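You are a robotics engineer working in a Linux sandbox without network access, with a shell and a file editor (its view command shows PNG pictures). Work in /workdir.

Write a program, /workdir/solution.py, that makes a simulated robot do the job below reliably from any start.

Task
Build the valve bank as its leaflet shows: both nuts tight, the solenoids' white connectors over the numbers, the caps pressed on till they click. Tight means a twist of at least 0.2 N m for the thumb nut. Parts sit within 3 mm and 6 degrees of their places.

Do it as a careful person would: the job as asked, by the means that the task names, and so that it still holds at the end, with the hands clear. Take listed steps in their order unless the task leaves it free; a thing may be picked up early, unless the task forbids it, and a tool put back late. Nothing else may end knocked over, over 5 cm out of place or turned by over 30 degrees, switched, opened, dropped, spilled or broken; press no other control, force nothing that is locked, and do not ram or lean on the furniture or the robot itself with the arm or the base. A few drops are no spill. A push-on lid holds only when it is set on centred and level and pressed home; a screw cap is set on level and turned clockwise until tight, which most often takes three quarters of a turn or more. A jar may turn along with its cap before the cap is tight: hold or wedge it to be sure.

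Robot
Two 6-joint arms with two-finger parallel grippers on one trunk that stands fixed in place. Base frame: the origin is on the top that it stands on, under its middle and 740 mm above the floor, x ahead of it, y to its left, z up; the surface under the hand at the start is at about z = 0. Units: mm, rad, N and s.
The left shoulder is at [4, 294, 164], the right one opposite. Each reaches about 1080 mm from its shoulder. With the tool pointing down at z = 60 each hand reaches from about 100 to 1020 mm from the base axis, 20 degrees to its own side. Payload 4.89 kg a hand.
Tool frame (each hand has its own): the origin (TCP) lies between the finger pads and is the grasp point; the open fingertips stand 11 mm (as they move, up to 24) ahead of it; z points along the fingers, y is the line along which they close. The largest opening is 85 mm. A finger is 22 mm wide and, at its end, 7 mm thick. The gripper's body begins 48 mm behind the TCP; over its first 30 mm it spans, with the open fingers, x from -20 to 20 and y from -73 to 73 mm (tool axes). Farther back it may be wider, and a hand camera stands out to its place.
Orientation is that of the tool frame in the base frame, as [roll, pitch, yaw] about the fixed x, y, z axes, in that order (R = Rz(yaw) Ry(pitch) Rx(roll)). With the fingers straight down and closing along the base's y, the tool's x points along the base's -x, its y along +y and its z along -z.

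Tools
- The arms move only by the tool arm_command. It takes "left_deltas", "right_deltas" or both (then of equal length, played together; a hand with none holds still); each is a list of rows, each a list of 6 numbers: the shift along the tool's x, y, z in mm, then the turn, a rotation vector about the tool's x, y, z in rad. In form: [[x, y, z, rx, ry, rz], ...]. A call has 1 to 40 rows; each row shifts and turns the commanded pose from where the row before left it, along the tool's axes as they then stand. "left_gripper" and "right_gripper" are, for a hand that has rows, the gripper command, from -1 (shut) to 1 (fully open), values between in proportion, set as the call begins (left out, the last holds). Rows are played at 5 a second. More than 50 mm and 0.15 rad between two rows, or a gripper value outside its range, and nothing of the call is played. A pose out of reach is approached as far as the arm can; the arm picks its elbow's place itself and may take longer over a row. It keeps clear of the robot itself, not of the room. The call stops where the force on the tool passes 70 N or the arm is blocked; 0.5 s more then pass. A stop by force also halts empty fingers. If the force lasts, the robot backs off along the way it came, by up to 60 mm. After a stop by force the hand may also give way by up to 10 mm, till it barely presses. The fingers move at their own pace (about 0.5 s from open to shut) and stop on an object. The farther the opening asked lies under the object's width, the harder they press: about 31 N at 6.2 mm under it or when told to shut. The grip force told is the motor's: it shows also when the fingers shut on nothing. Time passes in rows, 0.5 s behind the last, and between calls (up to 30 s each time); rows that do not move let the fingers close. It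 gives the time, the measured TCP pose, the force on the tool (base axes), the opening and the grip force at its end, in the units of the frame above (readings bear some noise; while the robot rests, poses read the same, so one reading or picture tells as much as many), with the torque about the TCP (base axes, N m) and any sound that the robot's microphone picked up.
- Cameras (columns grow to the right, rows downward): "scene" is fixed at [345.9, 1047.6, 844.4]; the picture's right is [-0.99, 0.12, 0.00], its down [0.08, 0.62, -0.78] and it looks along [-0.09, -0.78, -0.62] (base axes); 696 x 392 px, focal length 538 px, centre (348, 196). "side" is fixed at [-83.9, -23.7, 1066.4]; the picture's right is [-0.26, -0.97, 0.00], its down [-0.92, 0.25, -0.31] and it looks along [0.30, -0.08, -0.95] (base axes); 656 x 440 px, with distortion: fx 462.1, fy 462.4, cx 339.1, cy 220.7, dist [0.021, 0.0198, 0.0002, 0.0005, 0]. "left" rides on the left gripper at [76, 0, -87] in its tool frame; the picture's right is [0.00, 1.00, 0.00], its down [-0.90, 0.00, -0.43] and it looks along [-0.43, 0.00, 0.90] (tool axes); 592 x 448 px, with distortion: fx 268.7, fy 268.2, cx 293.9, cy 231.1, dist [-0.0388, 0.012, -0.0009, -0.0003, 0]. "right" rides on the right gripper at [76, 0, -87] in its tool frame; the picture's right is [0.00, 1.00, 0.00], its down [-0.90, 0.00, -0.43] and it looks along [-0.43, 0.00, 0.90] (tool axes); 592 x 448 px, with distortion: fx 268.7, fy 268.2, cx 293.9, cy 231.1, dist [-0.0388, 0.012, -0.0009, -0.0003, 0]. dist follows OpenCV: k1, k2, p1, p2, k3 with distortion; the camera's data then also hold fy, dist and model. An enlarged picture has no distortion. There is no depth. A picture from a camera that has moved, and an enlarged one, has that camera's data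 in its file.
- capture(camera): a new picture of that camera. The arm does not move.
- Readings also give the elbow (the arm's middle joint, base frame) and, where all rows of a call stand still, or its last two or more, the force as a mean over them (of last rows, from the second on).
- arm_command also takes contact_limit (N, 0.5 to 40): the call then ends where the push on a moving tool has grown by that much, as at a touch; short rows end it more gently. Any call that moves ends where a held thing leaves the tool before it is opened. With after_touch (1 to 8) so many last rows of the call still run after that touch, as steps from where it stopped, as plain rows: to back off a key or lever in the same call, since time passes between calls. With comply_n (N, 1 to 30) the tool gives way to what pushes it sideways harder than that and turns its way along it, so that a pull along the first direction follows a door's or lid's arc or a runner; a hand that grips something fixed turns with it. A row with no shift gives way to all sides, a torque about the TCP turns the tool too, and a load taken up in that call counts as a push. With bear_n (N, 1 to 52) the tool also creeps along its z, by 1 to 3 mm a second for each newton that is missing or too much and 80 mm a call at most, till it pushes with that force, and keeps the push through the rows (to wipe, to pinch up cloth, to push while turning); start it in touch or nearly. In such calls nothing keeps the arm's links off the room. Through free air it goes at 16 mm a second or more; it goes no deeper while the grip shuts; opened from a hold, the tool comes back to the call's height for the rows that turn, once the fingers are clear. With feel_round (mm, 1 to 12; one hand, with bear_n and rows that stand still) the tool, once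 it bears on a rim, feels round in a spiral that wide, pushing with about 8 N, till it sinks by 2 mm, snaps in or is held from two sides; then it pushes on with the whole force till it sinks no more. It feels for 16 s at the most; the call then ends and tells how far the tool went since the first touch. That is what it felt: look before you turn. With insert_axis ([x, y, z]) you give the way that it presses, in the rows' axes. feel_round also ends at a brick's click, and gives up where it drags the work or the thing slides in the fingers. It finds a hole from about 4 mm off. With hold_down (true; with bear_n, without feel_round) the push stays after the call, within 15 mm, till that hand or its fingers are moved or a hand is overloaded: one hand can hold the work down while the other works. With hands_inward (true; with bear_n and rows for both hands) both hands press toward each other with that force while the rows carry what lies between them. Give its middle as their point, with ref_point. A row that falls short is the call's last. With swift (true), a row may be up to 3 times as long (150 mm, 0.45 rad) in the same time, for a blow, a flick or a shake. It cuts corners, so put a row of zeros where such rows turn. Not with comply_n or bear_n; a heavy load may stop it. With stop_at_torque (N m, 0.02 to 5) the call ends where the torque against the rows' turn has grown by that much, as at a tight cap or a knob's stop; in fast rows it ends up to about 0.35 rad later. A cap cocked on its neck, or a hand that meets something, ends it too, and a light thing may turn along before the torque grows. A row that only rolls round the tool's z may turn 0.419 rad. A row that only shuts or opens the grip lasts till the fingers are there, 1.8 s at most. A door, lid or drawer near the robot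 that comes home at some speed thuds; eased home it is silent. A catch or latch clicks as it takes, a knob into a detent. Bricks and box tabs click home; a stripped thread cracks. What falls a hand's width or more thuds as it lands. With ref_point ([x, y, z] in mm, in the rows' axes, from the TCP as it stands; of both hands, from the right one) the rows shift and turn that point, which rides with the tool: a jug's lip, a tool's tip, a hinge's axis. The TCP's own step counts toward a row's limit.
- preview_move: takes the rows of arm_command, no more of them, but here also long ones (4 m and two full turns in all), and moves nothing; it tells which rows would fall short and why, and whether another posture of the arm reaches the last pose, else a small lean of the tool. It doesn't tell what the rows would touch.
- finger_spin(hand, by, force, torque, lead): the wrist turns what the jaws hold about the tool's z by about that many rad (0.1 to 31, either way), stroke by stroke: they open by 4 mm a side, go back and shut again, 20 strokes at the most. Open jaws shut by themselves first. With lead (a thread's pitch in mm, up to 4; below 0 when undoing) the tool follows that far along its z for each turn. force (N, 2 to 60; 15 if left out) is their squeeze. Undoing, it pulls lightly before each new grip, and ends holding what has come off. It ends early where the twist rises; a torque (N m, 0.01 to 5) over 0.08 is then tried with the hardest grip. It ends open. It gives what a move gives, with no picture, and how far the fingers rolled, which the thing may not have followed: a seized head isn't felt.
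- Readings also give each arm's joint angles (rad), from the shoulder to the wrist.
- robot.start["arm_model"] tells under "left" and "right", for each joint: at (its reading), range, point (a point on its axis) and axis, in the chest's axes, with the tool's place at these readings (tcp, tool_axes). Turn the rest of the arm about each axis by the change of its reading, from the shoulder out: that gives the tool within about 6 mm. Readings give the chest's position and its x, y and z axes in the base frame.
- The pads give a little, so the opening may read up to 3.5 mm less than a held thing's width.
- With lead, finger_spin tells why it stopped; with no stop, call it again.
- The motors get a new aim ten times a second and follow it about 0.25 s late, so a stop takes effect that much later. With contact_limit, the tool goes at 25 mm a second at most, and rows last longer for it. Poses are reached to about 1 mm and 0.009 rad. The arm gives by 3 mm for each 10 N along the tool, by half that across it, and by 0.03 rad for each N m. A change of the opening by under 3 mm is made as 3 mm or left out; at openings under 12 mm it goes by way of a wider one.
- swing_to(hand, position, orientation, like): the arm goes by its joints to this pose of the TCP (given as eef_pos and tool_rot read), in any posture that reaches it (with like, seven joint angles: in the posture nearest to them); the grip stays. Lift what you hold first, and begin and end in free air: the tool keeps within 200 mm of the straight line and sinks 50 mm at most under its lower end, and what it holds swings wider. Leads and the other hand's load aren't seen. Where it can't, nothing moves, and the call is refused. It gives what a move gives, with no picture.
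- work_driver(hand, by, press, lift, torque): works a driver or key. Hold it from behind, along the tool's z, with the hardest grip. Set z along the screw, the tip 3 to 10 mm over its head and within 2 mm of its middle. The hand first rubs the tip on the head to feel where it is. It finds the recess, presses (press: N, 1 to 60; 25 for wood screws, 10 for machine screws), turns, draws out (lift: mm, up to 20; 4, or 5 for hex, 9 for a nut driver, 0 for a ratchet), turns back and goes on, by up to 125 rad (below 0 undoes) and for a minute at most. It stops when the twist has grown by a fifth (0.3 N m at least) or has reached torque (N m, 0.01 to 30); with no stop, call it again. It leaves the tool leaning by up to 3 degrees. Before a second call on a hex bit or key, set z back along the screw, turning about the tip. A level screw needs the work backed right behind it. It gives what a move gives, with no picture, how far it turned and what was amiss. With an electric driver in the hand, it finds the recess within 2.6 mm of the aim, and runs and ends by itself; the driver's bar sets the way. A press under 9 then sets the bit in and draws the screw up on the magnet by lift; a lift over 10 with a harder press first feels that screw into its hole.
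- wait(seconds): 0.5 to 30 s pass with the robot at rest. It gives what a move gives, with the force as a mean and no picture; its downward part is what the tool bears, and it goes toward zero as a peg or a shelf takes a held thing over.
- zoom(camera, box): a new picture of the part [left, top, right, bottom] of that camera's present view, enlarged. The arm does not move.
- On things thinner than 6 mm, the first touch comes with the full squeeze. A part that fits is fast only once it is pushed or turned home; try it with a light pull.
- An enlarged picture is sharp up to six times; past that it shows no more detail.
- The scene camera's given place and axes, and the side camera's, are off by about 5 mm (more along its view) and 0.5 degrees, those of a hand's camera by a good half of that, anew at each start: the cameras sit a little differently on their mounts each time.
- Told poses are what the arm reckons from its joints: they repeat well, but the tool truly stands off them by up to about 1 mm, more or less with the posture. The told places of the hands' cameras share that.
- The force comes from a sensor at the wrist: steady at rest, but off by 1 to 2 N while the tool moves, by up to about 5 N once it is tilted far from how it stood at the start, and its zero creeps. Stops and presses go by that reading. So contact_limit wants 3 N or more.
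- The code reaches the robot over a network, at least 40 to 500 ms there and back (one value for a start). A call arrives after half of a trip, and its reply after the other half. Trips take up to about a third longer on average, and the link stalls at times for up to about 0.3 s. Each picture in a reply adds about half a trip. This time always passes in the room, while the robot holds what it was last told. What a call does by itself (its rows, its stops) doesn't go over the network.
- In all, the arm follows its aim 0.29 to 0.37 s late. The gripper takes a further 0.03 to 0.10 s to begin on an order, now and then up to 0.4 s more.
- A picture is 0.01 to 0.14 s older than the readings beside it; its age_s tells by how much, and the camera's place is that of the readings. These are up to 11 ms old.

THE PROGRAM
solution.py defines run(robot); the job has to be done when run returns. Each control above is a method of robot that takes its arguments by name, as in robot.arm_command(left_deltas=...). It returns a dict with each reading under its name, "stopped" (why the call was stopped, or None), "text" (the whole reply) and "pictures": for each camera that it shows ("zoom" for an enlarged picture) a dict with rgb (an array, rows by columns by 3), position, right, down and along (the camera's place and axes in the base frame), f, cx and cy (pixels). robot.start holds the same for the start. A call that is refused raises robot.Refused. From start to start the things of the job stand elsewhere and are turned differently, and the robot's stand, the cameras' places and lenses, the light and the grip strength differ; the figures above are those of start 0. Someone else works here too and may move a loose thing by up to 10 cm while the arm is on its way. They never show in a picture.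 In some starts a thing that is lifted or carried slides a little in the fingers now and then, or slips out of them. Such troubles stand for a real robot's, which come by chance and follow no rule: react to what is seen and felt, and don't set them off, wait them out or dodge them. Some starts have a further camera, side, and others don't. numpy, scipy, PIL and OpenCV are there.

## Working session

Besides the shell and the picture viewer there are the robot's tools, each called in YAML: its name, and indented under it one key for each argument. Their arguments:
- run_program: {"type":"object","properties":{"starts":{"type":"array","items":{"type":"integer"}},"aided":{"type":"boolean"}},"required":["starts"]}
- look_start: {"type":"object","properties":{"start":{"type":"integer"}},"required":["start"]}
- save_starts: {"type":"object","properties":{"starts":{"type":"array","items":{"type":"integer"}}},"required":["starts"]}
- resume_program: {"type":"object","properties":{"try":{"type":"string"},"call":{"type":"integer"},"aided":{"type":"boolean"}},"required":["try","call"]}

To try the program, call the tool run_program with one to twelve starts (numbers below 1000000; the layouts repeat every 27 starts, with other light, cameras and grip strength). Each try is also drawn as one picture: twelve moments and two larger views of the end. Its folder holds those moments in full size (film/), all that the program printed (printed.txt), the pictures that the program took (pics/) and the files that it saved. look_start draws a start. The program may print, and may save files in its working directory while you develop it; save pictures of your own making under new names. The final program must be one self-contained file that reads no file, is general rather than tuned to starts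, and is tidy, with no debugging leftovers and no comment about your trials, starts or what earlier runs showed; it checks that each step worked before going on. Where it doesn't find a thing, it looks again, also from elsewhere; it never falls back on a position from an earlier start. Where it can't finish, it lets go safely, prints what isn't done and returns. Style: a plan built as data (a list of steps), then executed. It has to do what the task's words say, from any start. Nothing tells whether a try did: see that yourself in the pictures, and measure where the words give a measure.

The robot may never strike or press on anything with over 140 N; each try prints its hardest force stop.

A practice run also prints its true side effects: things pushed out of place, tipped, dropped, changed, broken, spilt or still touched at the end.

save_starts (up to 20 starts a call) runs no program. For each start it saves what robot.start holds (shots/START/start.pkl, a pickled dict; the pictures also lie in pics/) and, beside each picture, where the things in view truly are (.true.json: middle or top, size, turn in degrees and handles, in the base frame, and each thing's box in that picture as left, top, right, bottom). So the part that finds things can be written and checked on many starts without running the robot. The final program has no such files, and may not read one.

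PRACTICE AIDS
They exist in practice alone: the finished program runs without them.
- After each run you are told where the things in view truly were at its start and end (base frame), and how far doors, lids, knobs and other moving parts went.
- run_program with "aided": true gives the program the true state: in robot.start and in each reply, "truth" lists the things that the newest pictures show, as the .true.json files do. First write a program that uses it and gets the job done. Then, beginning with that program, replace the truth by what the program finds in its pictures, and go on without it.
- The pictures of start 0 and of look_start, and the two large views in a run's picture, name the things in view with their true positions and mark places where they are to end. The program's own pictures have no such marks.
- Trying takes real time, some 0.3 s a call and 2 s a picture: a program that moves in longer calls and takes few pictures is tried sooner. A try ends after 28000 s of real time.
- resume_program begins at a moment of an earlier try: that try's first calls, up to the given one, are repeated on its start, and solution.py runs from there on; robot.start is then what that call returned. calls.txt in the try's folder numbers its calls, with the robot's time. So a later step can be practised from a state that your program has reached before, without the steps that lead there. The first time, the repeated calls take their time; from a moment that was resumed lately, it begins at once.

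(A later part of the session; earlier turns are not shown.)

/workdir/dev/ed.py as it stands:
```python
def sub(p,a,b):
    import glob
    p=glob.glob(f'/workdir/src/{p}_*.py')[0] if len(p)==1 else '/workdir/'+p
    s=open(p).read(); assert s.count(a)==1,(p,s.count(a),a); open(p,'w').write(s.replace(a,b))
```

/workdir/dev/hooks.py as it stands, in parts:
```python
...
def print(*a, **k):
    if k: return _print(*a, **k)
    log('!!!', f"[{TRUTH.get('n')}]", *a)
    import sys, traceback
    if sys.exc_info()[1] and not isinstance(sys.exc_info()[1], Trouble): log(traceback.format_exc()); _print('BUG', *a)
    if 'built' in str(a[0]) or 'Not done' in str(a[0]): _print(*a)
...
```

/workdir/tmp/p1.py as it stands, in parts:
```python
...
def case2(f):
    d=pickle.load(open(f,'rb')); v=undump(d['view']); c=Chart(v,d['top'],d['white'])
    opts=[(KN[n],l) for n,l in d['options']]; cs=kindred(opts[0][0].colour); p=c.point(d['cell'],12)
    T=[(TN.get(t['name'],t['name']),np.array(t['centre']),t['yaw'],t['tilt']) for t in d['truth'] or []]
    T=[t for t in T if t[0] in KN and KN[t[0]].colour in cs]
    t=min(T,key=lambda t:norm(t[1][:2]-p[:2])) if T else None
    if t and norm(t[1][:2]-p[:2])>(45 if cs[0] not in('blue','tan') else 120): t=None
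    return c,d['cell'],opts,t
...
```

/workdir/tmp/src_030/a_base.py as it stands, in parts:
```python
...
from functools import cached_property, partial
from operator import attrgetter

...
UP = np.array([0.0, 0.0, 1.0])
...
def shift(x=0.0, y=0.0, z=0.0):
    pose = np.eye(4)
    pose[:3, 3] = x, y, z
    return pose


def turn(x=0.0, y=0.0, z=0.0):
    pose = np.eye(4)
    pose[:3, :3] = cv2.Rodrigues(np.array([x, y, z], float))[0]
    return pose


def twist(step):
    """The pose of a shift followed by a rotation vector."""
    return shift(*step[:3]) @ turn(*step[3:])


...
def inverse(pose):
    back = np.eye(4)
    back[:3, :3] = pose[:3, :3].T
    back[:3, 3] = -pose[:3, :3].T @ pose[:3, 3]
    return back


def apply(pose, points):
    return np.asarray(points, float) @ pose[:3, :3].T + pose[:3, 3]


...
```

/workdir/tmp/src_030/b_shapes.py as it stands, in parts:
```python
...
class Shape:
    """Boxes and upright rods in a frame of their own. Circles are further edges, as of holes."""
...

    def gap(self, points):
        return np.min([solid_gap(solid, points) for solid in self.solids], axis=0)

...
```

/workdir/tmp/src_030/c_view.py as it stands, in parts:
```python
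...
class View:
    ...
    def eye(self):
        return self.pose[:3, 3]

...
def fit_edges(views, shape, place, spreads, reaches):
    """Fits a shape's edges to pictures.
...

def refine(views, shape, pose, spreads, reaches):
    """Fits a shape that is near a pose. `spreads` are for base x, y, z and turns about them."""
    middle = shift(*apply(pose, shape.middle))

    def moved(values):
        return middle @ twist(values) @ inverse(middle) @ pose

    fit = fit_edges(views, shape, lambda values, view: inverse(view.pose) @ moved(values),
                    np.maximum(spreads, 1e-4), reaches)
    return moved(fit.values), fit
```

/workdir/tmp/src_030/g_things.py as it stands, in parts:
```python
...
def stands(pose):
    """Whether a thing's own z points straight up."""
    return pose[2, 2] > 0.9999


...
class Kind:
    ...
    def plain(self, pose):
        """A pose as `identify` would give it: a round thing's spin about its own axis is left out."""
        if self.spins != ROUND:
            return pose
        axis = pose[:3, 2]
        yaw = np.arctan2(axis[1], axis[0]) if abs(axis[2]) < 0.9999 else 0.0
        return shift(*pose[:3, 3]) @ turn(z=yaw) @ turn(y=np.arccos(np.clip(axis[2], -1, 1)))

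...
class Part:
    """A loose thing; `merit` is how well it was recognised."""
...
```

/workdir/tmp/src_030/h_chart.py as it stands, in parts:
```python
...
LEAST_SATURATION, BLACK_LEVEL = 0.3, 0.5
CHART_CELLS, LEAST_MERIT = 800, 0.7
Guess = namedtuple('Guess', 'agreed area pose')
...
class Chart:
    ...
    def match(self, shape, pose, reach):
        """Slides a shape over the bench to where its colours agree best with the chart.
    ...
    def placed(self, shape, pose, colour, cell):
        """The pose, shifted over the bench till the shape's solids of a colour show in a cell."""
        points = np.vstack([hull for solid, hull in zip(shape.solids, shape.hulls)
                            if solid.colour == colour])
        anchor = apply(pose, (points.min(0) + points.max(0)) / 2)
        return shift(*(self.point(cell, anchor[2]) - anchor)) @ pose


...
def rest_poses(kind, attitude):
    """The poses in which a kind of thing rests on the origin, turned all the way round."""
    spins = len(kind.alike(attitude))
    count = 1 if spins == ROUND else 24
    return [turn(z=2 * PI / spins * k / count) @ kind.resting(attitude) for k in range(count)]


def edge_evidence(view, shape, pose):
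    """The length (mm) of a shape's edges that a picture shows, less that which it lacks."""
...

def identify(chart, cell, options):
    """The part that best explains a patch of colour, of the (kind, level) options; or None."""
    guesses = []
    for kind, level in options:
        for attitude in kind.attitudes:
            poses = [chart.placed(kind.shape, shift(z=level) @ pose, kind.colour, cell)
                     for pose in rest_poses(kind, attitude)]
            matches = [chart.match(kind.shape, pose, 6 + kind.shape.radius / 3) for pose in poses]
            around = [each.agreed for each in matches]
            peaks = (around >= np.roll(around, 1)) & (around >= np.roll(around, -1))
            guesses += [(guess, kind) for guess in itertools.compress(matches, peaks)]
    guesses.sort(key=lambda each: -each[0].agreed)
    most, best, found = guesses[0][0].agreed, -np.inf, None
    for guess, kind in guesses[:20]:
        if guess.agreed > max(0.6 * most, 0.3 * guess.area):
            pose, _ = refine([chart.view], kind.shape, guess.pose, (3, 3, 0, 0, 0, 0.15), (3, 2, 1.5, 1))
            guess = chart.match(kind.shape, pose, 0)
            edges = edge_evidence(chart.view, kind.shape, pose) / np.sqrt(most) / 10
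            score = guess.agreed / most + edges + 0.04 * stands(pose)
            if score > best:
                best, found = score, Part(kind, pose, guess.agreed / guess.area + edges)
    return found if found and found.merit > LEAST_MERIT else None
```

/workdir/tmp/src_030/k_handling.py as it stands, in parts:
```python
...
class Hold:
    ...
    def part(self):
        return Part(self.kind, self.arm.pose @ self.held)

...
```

```bash
cd /workdir; cat > tmp/e4.py <<'EOF'
import sys; sys.path.insert(0,'dev')
from ed import sub
sub('c','''def refine(views, shape, pose, spreads, reaches):
    """Fits a shape that is near a pose. `spreads` are for base x, y, z and turns about them."""
    middle = shift(*apply(pose, shape.middle))

    def moved(values):
        return middle @ twist(values) @ inverse(middle) @ pose

    fit = fit_edges(views, shape, lambda values, view: inverse(view.pose) @ moved(values),
                    np.maximum(spreads, 1e-4), reaches)
    return moved(fit.values), fit
''','''def refine(views, shape, pose, spreads, reaches):
    """Fits a shape that is near a pose. `spreads` are for the values of `Shape.moved`."""
    fit = fit_edges(views, shape, lambda values, view: inverse(view.pose) @ shape.moved(pose, values),
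                    np.maximum(spreads, 1e-4), reaches)
    return shape.moved(pose, fit.values), fit
''')
sub('b','''    def gap(self, points):''','''    def bottom(self, pose):
        return (self.corners @ pose[2, :3]).min() + pose[2, 3]

    def moved(self, pose, values):
        """A pose, shifted and turned along the base's axes; a turn leaves its bottom as high as it was."""
        middle = shift(*apply(pose, self.middle))
        turned = middle @ turn(*values[3:]) @ inverse(middle) @ pose
        return shift(*values[:2], values[2] + self.bottom(pose) - self.bottom(turned)) @ turned

    def gap(self, points):''')
s=open('src/h_chart.py').read()
i=s.index('def identify(')
s=s[:i]+'''def propped_poses(shape, pose):
    """A resting pose with each of its sides raised in turn, as when it leans on something."""
    flat = max(pose[:2, :3].T, key=norm)
    for way in np.array([[*flat, 0], [-flat[1], flat[0], 0]]):
        span = np.ptp(apply(pose, shape.corners) @ way)
        for rise in (-24, -9, 9, 24):
            yield shape.moved(pose, np.r_[0, 0, 0, np.cross(way, UP) * np.arctan(rise / span)])


def identify(chart, cell, options):
    """The part that best explains a patch of colour, of the (kind, level) options; or None."""
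    guesses = []
    for kind, level in options:
        for attitude in kind.attitudes:
            poses = [chart.placed(kind.shape, shift(z=level) @ pose, kind.colour, cell)
                     for pose in rest_poses(kind, attitude)]
            matches = [chart.match(kind.shape, pose, 6 + kind.shape.radius / 3) for pose in poses]
            around = [each.agreed for each in matches]
            peaks = (around >= np.roll(around, 1)) & (around >= np.roll(around, -1))
            guesses += [(guess, kind) for guess in itertools.compress(matches, peaks)]
    guesses.sort(key=lambda each: -each[0].agreed)
    most = guesses[0][0].agreed

    def judged(kind, pose, tilt):
        pose, _ = refine([chart.view], kind.shape, pose, (3, 3, 0, tilt, tilt, 0.15), (3, 2, 1.5, 1))
        guess = chart.match(kind.shape, pose, 0)
        edges = edge_evidence(chart.view, kind.shape, pose) / np.sqrt(most) / 10
        bias = -PROPPED_DOUBT if tilt else 0.04 * stands(pose)
        return guess.agreed / most + edges + bias, Part(kind, kind.plain(pose), guess.agreed / guess.area + edges)

    found = sorted((judged(kind, guess.pose, 0) for guess, kind in guesses[:20]
                    if guess.agreed > max(0.6 * most, 0.2 * guess.area)), key=itemgetter(0), reverse=True)
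    if found and found[0][1].merit < SURE_MERIT:
        found += [judged(part.kind, chart.match(part.kind.shape, pose, 12).pose, 0.15) for _, part in found[:3]
                  for pose in propped_poses(part.kind.shape, part.pose) if part.kind.pinches]
    DBG[:] = found
    best = max(found, key=itemgetter(0))[1] if found else None
    return best if best and best.merit > LEAST_MERIT else None
DBG=[]
'''
s=s.replace('CHART_CELLS, LEAST_MERIT = 800, 0.7','CHART_CELLS, LEAST_MERIT, SURE_MERIT, PROPPED_DOUBT = 800, 0.7, 9, 0.0')
open('src/h_chart.py','w').write(s)
sub('a','from operator import attrgetter','from operator import attrgetter, itemgetter')
EOF
python3 tmp/e4.py; cat > tmp/p2.py <<'EOF'
import sys; A=sys.argv; sys.argv=A[:1]
exec(open('/workdir/tmp/p1.py').read())
K=int(A[1]); fs=sorted(sum((glob.glob('runs/'+g) for g in A[2:]),[]))
def rep(part,t):
    ti=np.degrees(np.arccos(part.pose[2,2].clip(-1,1)))
    return '%s m %.2f tilt %.0f d %s'%(part.kind.name.replace(' ','_'),part.merit,ti,' '.join('%.1f'%x for x in (t[1]-part.middle)))
for f in (fs if K<0 else fs[K::2]):
    c,cell,opts,t=case2(f)
    if t is None or opts[0][0].colour=='tan': continue
    t0=time.time(); identify(c,cell,opts); dt=time.time()-t0
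    if not DBG: print(f[5:],'nothing'); continue
    n=[k for k in range(len(DBG)) if (len(DBG)-k)==8*min(k,3)][0]
    a=max(DBG[:n],key=itemgetter(0)); b=max(DBG[n:],key=itemgetter(0))
    print(f[5:],'gain %.2f'%(b[0]-a[0]),'eye %.0f'%c.eye[2],'true',t[0].replace(' ','_'),t[3],'| A',rep(a[1],t),'| B',rep(b[1],t),'%.1fs'%dt,flush=True)
EOF
export OMP_NUM_THREADS=1; (python3 tmp/p2.py 0 '030_start*/id*.pkl' > tmp/o0.txt & python3 tmp/p2.py 1 '030_start*/id*.pkl' > tmp/o1.txt; wait); cat tmp/o0.txt tmp/o1.txt | sort -k3,3 -g -r > tmp/o_prop.txt; head -60 tmp/o_prop.txt | cut -c5-; grep nothing tmp/o_prop.txt; grep -E "bar 4|cartridge 68" tmp/o_prop.txt | tail -5
```

```text
start11/id046.pkl gain 0.71 eye 514 true cartridge 68 | A cartridge m 1.04 tilt 80 d -0.3 1.7 6.7 | B cartridge m 1.84 tilt 64 d 0.2 1.2 -2.4 1.8s
start11/id043.pkl gain 0.68 eye 514 true cartridge 68 | A cartridge m 1.09 tilt 80 d -0.5 0.8 6.7 | B cartridge m 1.84 tilt 64 d 0.0 0.3 -2.4 1.8s
start11/id040.pkl gain 0.65 eye 516 true cartridge 68 | A cartridge m 1.06 tilt 80 d -0.4 1.4 6.7 | B cartridge m 1.79 tilt 65 d 0.1 1.0 -2.3 1.9s
start11/id034.pkl gain 0.62 eye 512 true cartridge 68 | A cartridge m 1.12 tilt 80 d -3.2 0.2 6.7 | B cartridge m 1.82 tilt 63 d -2.4 -0.2 -3.0 1.8s
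start11/id022.pkl gain 0.60 eye 512 true cartridge 68 | A cartridge m 1.15 tilt 80 d -2.9 1.1 6.7 | B cartridge m 1.84 tilt 63 d -2.2 0.5 -3.0 1.8s
start11/id037.pkl gain 0.59 eye 512 true cartridge 68 | A cartridge m 1.14 tilt 80 d -3.2 1.2 6.7 | B cartridge m 1.81 tilt 63 d -2.4 0.7 -3.0 1.8s
start11/id031.pkl gain 0.58 eye 511 true cartridge 68 | A cartridge m 1.14 tilt 80 d -3.6 0.5 6.7 | B cartridge m 1.81 tilt 63 d -2.9 0.0 -3.0 1.8s
start11/id029.pkl gain 0.57 eye 210 true cartridge 68 | A cartridge m 0.91 tilt 80 d -2.1 0.7 6.7 | B cartridge m 1.52 tilt 68 d -0.6 0.8 -0.2 2.2s
start15/id041.pkl gain 0.48 eye 237 true clamp_bar 4 | A clamp_bar m 0.90 tilt 0 d 0.5 0.2 -6.0 | B clamp_bar m 1.48 tilt 5 d 0.3 0.1 -0.7 1.2s
start11/id041.pkl gain 0.45 eye 252 true cartridge 68 | A cartridge m 1.03 tilt 80 d 0.7 -0.4 6.7 | B cartridge m 1.40 tilt 67 d 0.9 -0.3 -0.9 1.9s
start11/id035.pkl gain 0.44 eye 254 true cartridge 68 | A cartridge m 1.11 tilt 80 d -1.1 0.4 6.7 | B cartridge m 1.47 tilt 68 d -0.8 0.5 -0.3 1.8s
start11/id047.pkl gain 0.43 eye 252 true cartridge 68 | A cartridge m 1.01 tilt 80 d -0.2 -0.0 6.7 | B cartridge m 1.47 tilt 68 d 0.7 0.2 -0.5 2.3s
start15/id035.pkl gain 0.41 eye 237 true clamp_bar 4 | A clamp_bar m 1.01 tilt 0 d 0.5 -0.7 -6.0 | B clamp_bar m 1.49 tilt 5 d 0.4 1.0 -0.8 1.1s
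start15/id038.pkl gain 0.39 eye 237 true clamp_bar 4 | A clamp_bar m 1.02 tilt 0 d 0.7 0.3 -6.0 | B clamp_bar m 1.46 tilt 6 d 0.8 1.0 -0.9 1.2s
start11/id038.pkl gain 0.36 eye 212 true cartridge 68 | A cartridge m 1.06 tilt 80 d -1.3 -0.3 6.7 | B cartridge m 1.47 tilt 68 d -1.0 -0.2 -0.5 2.1s
start15/id045.pkl gain 0.33 eye 237 true clamp_bar 4 | A clamp_bar m 1.05 tilt 0 d 0.7 1.2 -6.0 | B clamp_bar m 1.45 tilt 5 d 0.3 1.2 -0.6 1.1s
start15/id048.pkl gain 0.32 eye 238 true clamp_bar 4 | A clamp_bar m 1.09 tilt 0 d 0.7 1.5 -6.0 | B clamp_bar m 1.48 tilt 6 d 0.1 0.5 -0.1 1.2s
start15/id042.pkl gain 0.30 eye 237 true clamp_bar 4 | A clamp_bar m 1.06 tilt 0 d 1.2 1.8 -6.0 | B clamp_bar m 1.40 tilt 4 d 0.6 1.2 -0.8 1.3s
start11/id032.pkl gain 0.30 eye 179 true cartridge 68 | A cartridge m 0.96 tilt 80 d -2.4 0.6 6.7 | B cartridge m 1.27 tilt 69 d 0.4 0.7 -0.0 2.4s
start15/id051.pkl gain 0.29 eye 236 true clamp_bar 4 | A clamp_bar m 1.07 tilt 0 d 0.6 1.4 -6.0 | B clamp_bar m 1.44 tilt 6 d 0.1 0.6 0.1 1.1s
start15/id040.pkl gain 0.29 eye 520 true clamp_bar 4 | A clamp_bar m 1.13 tilt 0 d -1.4 0.9 -6.0 | B clamp_bar m 1.46 tilt 4 d 0.6 -0.5 -0.9 1.1s
start3/id056.pkl gain 0.26 eye 245 true red_solenoid 0 | A red_solenoid m 1.20 tilt 0 d 0.3 -0.8 -0.0 | B red_solenoid m 1.49 tilt 4 d 1.0 -1.4 -2.0 2.2s
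start11/id044.pkl gain 0.24 eye 182 true cartridge 68 | A cartridge m 0.93 tilt 80 d -4.1 -0.0 6.7 | B cartridge m 1.19 tilt 69 d -1.6 -0.1 -0.0 2.5s
start11/id092.pkl gain 0.20 eye 245 true green_solenoid 0 | A green_solenoid m 1.03 tilt 0 d 0.3 -1.7 -0.0 | B green_solenoid m 1.27 tilt 5 d 0.9 -2.5 -1.5 2.1s
start15/id075.pkl gain 0.15 eye 247 true black_solenoid 0 | A black_solenoid m 1.15 tilt 0 d -1.2 -0.5 -0.0 | B black_solenoid m 1.33 tilt 4 d -1.5 0.3 -1.7 2.0s
start15/id034.pkl gain 0.15 eye 520 true clamp_bar 4 | A clamp_bar m 1.27 tilt 0 d -1.4 0.3 -6.0 | B clamp_bar m 1.46 tilt 4 d 0.4 -1.1 -0.9 1.2s
start3/id000.pkl gain 0.12 eye 522 true clamp_bar 0 | A clamp_bar m 1.32 tilt 0 d -1.0 -1.4 -0.0 | B clamp_bar m 1.50 tilt 7 d 3.4 -6.5 8.8 0.9s
start15/id044.pkl gain 0.10 eye 521 true clamp_bar 4 | A clamp_bar m 1.32 tilt 0 d -1.5 0.6 -6.0 | B clamp_bar m 1.46 tilt 4 d -0.1 -0.6 -1.1 1.1s
start6/id012.pkl gain 0.09 eye 515 true green_solenoid 0 | A green_solenoid m 0.95 tilt 0 d -0.6 -1.3 -0.0 | B green_solenoid m 0.99 tilt 76 d -4.9 -3.5 -10.3 1.9s
start11/id096.pkl gain 0.09 eye 159 true green_solenoid 90 | A green_solenoid m 1.22 tilt 90 d 0.6 1.1 -0.0 | B green_solenoid m 1.30 tilt 90 d -0.1 0.7 -0.6 4.1s
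start15/id037.pkl gain 0.08 eye 520 true clamp_bar 4 | A clamp_bar m 1.33 tilt 0 d -0.8 1.3 -6.0 | B clamp_bar m 1.45 tilt 4 d 0.7 -0.1 -0.8 1.0s
start10/id063.pkl gain 0.08 eye 517 true thumb_nut 0 | A thumb_nut m 1.43 tilt 0 d -1.1 0.0 -0.0 | B thumb_nut m 1.58 tilt 7 d -1.3 0.9 -0.8 1.6s
start16/id057.pkl gain 0.07 eye 232 true red_solenoid 0 | A red_solenoid m 1.30 tilt 0 d 1.4 0.9 -0.0 | B red_solenoid m 1.41 tilt 2 d 1.1 1.5 -0.9 2.3s
start16/id035.pkl gain 0.07 eye 237 true clamp_bar 0 | A clamp_bar m 1.34 tilt 0 d -0.3 0.9 -0.0 | B clamp_bar m 1.44 tilt 4 d -0.1 0.7 -1.8 1.1s
start14/id031.pkl gain 0.07 eye 233 true clamp_bar 0 | A clamp_bar m 1.38 tilt 0 d -1.2 -0.3 -0.0 | B clamp_bar m 1.47 tilt 4 d -1.0 -0.0 -1.6 1.1s
start13/id052.pkl gain 0.07 eye 229 true red_solenoid 0 | A red_solenoid m 1.30 tilt 0 d 0.4 -0.0 -0.0 | B red_solenoid m 1.41 tilt 1 d 0.8 -0.0 -0.6 2.3s
start11/id099.pkl gain 0.07 eye 156 true green_solenoid 90 | A green_solenoid m 1.21 tilt 90 d 0.8 1.4 -0.0 | B green_solenoid m 1.27 tilt 90 d 0.2 1.2 -0.5 4.1s
start11/id050.pkl gain 0.07 eye 213 true cartridge 82 | A cartridge m 1.31 tilt 80 d -0.7 0.1 -0.3 | B cartridge m 1.35 tilt 84 d -0.1 0.0 0.6 2.1s
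start3/id096.pkl gain 0.06 eye 520 true cap 90 | A cap m 1.21 tilt 90 d -1.3 -0.3 -0.5 | B cap m 1.26 tilt 91 d -1.2 -0.3 -0.6 1.3s
start15/id050.pkl gain 0.06 eye 519 true clamp_bar 4 | A clamp_bar m 1.29 tilt 0 d -2.0 0.7 -6.0 | B clamp_bar m 1.40 tilt 15 d 0.2 -0.8 -1.4 1.2s
start14/id000.pkl gain 0.06 eye 515 true clamp_bar 0 | A clamp_bar m 1.44 tilt 0 d 1.1 -0.7 -0.0 | B clamp_bar m 1.54 tilt 5 d 1.0 0.2 -1.7 0.9s
start12/id000.pkl gain 0.06 eye 519 true clamp_bar 0 | A clamp_bar m 1.40 tilt 0 d 3.3 0.4 -0.0 | B clamp_bar m 1.50 tilt 5 d 2.9 2.1 -2.9 0.8s
start3/id044.pkl gain 0.05 eye 226 true thumb_nut 0 | A thumb_nut m 1.45 tilt 0 d -0.2 0.3 -0.0 | B thumb_nut m 1.55 tilt 5 d -0.2 0.8 -0.5 1.9s
start15/id084.pkl gain 0.05 eye 226 true green_solenoid 0 | A green_solenoid m 1.16 tilt 0 d -0.3 0.3 -0.0 | B green_solenoid m 1.25 tilt 2 d -0.1 -0.2 -0.9 2.4s
start11/id062.pkl gain 0.05 eye 230 true clamp_bar 0 | A clamp_bar m 1.35 tilt 0 d -0.4 1.0 -0.0 | B clamp_bar m 1.42 tilt 3 d -0.2 1.2 -1.4 1.0s
start10/id089.pkl gain 0.05 eye 515 true green_solenoid 180 | A green_solenoid m 1.18 tilt 0 d -0.2 -0.0 -0.0 | B green_solenoid m 1.28 tilt 2 d -0.5 -0.2 -1.0 1.8s
start10/id041.pkl gain 0.05 eye 519 true clamp_bar 180 | A clamp_bar m 1.38 tilt 0 d -1.5 -0.2 -0.0 | B clamp_bar m 1.47 tilt 8 d -1.3 -0.1 -3.3 1.1s
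start3/id097.pkl gain 0.04 eye 214 true cap 90 | A cap m 1.13 tilt 90 d -1.1 -0.1 -0.5 | B cap m 1.16 tilt 88 d -0.9 0.0 -0.7 1.4s
start3/id031.pkl gain 0.04 eye 240 true clamp_bar 0 | A clamp_bar m 1.38 tilt 0 d -0.9 -0.8 -0.0 | B clamp_bar m 1.45 tilt 4 d -1.1 -0.8 -1.5 1.3s
start3/id005.pkl gain 0.04 eye 522 true thumb_nut 0 | A thumb_nut m 1.39 tilt 0 d -0.7 -0.1 -0.0 | B thumb_nut m 1.48 tilt 2 d -1.0 -0.3 -0.3 1.5s
start12/id006.pkl gain 0.04 eye 519 true thumb_nut 0 | A thumb_nut m 1.47 tilt 0 d 0.8 0.2 -0.0 | B thumb_nut m 1.58 tilt 7 d 0.5 1.2 -0.8 1.3s
start10/id034.pkl gain 0.04 eye 237 true clamp_bar 0 | A clamp_bar m 1.37 tilt 0 d 0.1 0.9 -0.0 | B clamp_bar m 1.44 tilt 3 d 0.3 0.8 -1.5 1.1s
start10/id000.pkl gain 0.04 eye 518 true clamp_bar 0 | A clamp_bar m 1.44 tilt 0 d 0.1 -1.5 -0.0 | B clamp_bar m 1.52 tilt 7 d -0.1 -0.3 -2.3 0.8s
start6/id010.pkl gain 0.03 eye 515 true red_solenoid 0 | A red_solenoid m 1.38 tilt 0 d 0.2 0.5 -0.0 | B red_solenoid m 1.45 tilt 1 d 0.1 0.5 -0.4 1.8s
start3/id035.pkl gain 0.03 eye 239 true clamp_bar 0 | A clamp_bar m 1.35 tilt 0 d 0.3 0.6 -0.0 | B clamp_bar m 1.40 tilt 4 d 0.5 0.7 -2.0 1.2s
start16/id031.pkl gain 0.03 eye 236 true clamp_bar 0 | A clamp_bar m 1.34 tilt 0 d 0.2 0.5 -0.0 | B clamp_bar m 1.40 tilt 5 d -0.1 0.2 -1.7 1.1s
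start15/id057.pkl gain 0.03 eye 229 true thumb_nut 0 | A thumb_nut m 1.45 tilt 0 d -0.4 -0.2 -0.0 | B thumb_nut m 1.53 tilt 2 d -0.5 -0.4 -0.2 2.0s
start3/id043.pkl gain 0.02 eye 515 true thumb_nut 0 | A thumb_nut m 1.44 tilt 0 d -1.3 1.1 -0.0 | B thumb_nut m 1.52 tilt 5 d -0.7 1.4 -0.6 1.6s
start15/id031.pkl gain 0.02 eye 237 true clamp_bar 0 | A clamp_bar m 1.36 tilt 0 d 0.3 0.8 -0.0 | B clamp_bar m 1.41 tilt 4 d 0.0 1.1 -1.6 1.1s
start15/id011.pkl gain 0.02 eye 519 true black_solenoid 0 | A black_solenoid m 1.38 tilt 0 d -0.1 -0.0 -0.0 | B black_solenoid m 1.45 tilt 3 d -0.9 0.6 -1.5 1.9s
030_start17/id058.pkl nothing
030_start15/id034.pkl gain 0.15 eye 520 true clamp_bar 4 | A clamp_bar m 1.27 tilt 0 d -1.4 0.3 -6.0 | B clamp_bar m 1.46 tilt 4 d 0.4 -1.1 -0.9 1.2s
030_start15/id044.pkl gain 0.10 eye 521 true clamp_bar 4 | A clamp_bar m 1.32 tilt 0 d -1.5 0.6 -6.0 | B clamp_bar m 1.46 tilt 4 d -0.1 -0.6 -1.1 1.1s
030_start15/id037.pkl gain 0.08 eye 520 true clamp_bar 4 | A clamp_bar m 1.33 tilt 0 d -0.8 1.3 -6.0 | B clamp_bar m 1.45 tilt 4 d 0.7 -0.1 -0.8 1.0s
030_start15/id050.pkl gain 0.06 eye 519 true clamp_bar 4 | A clamp_bar m 1.29 tilt 0 d -2.0 0.7 -6.0 | B clamp_bar m 1.40 tilt 15 d 0.2 -0.8 -1.4 1.2s
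030_start15/id047.pkl gain 0.01 eye 519 true clamp_bar 4 | A clamp_bar m 1.31 tilt 0 d -1.7 0.4 -6.0 | B clamp_bar m 1.38 tilt 16 d 0.5 -1.0 -1.4 1.2s
```

```bash
cd /workdir; wc -l src/*.py
```

```text
   89 src/a_base.py
  135 src/b_shapes.py
  147 src/c_view.py
   89 src/d_kin.py
  148 src/e_room.py
  192 src/f_arm.py
  129 src/g_things.py
  306 src/h_chart.py
  271 src/i_bench.py
  168 src/j_grips.py
  154 src/k_handling.py
  247 src/l_job.py
 2075 total
```

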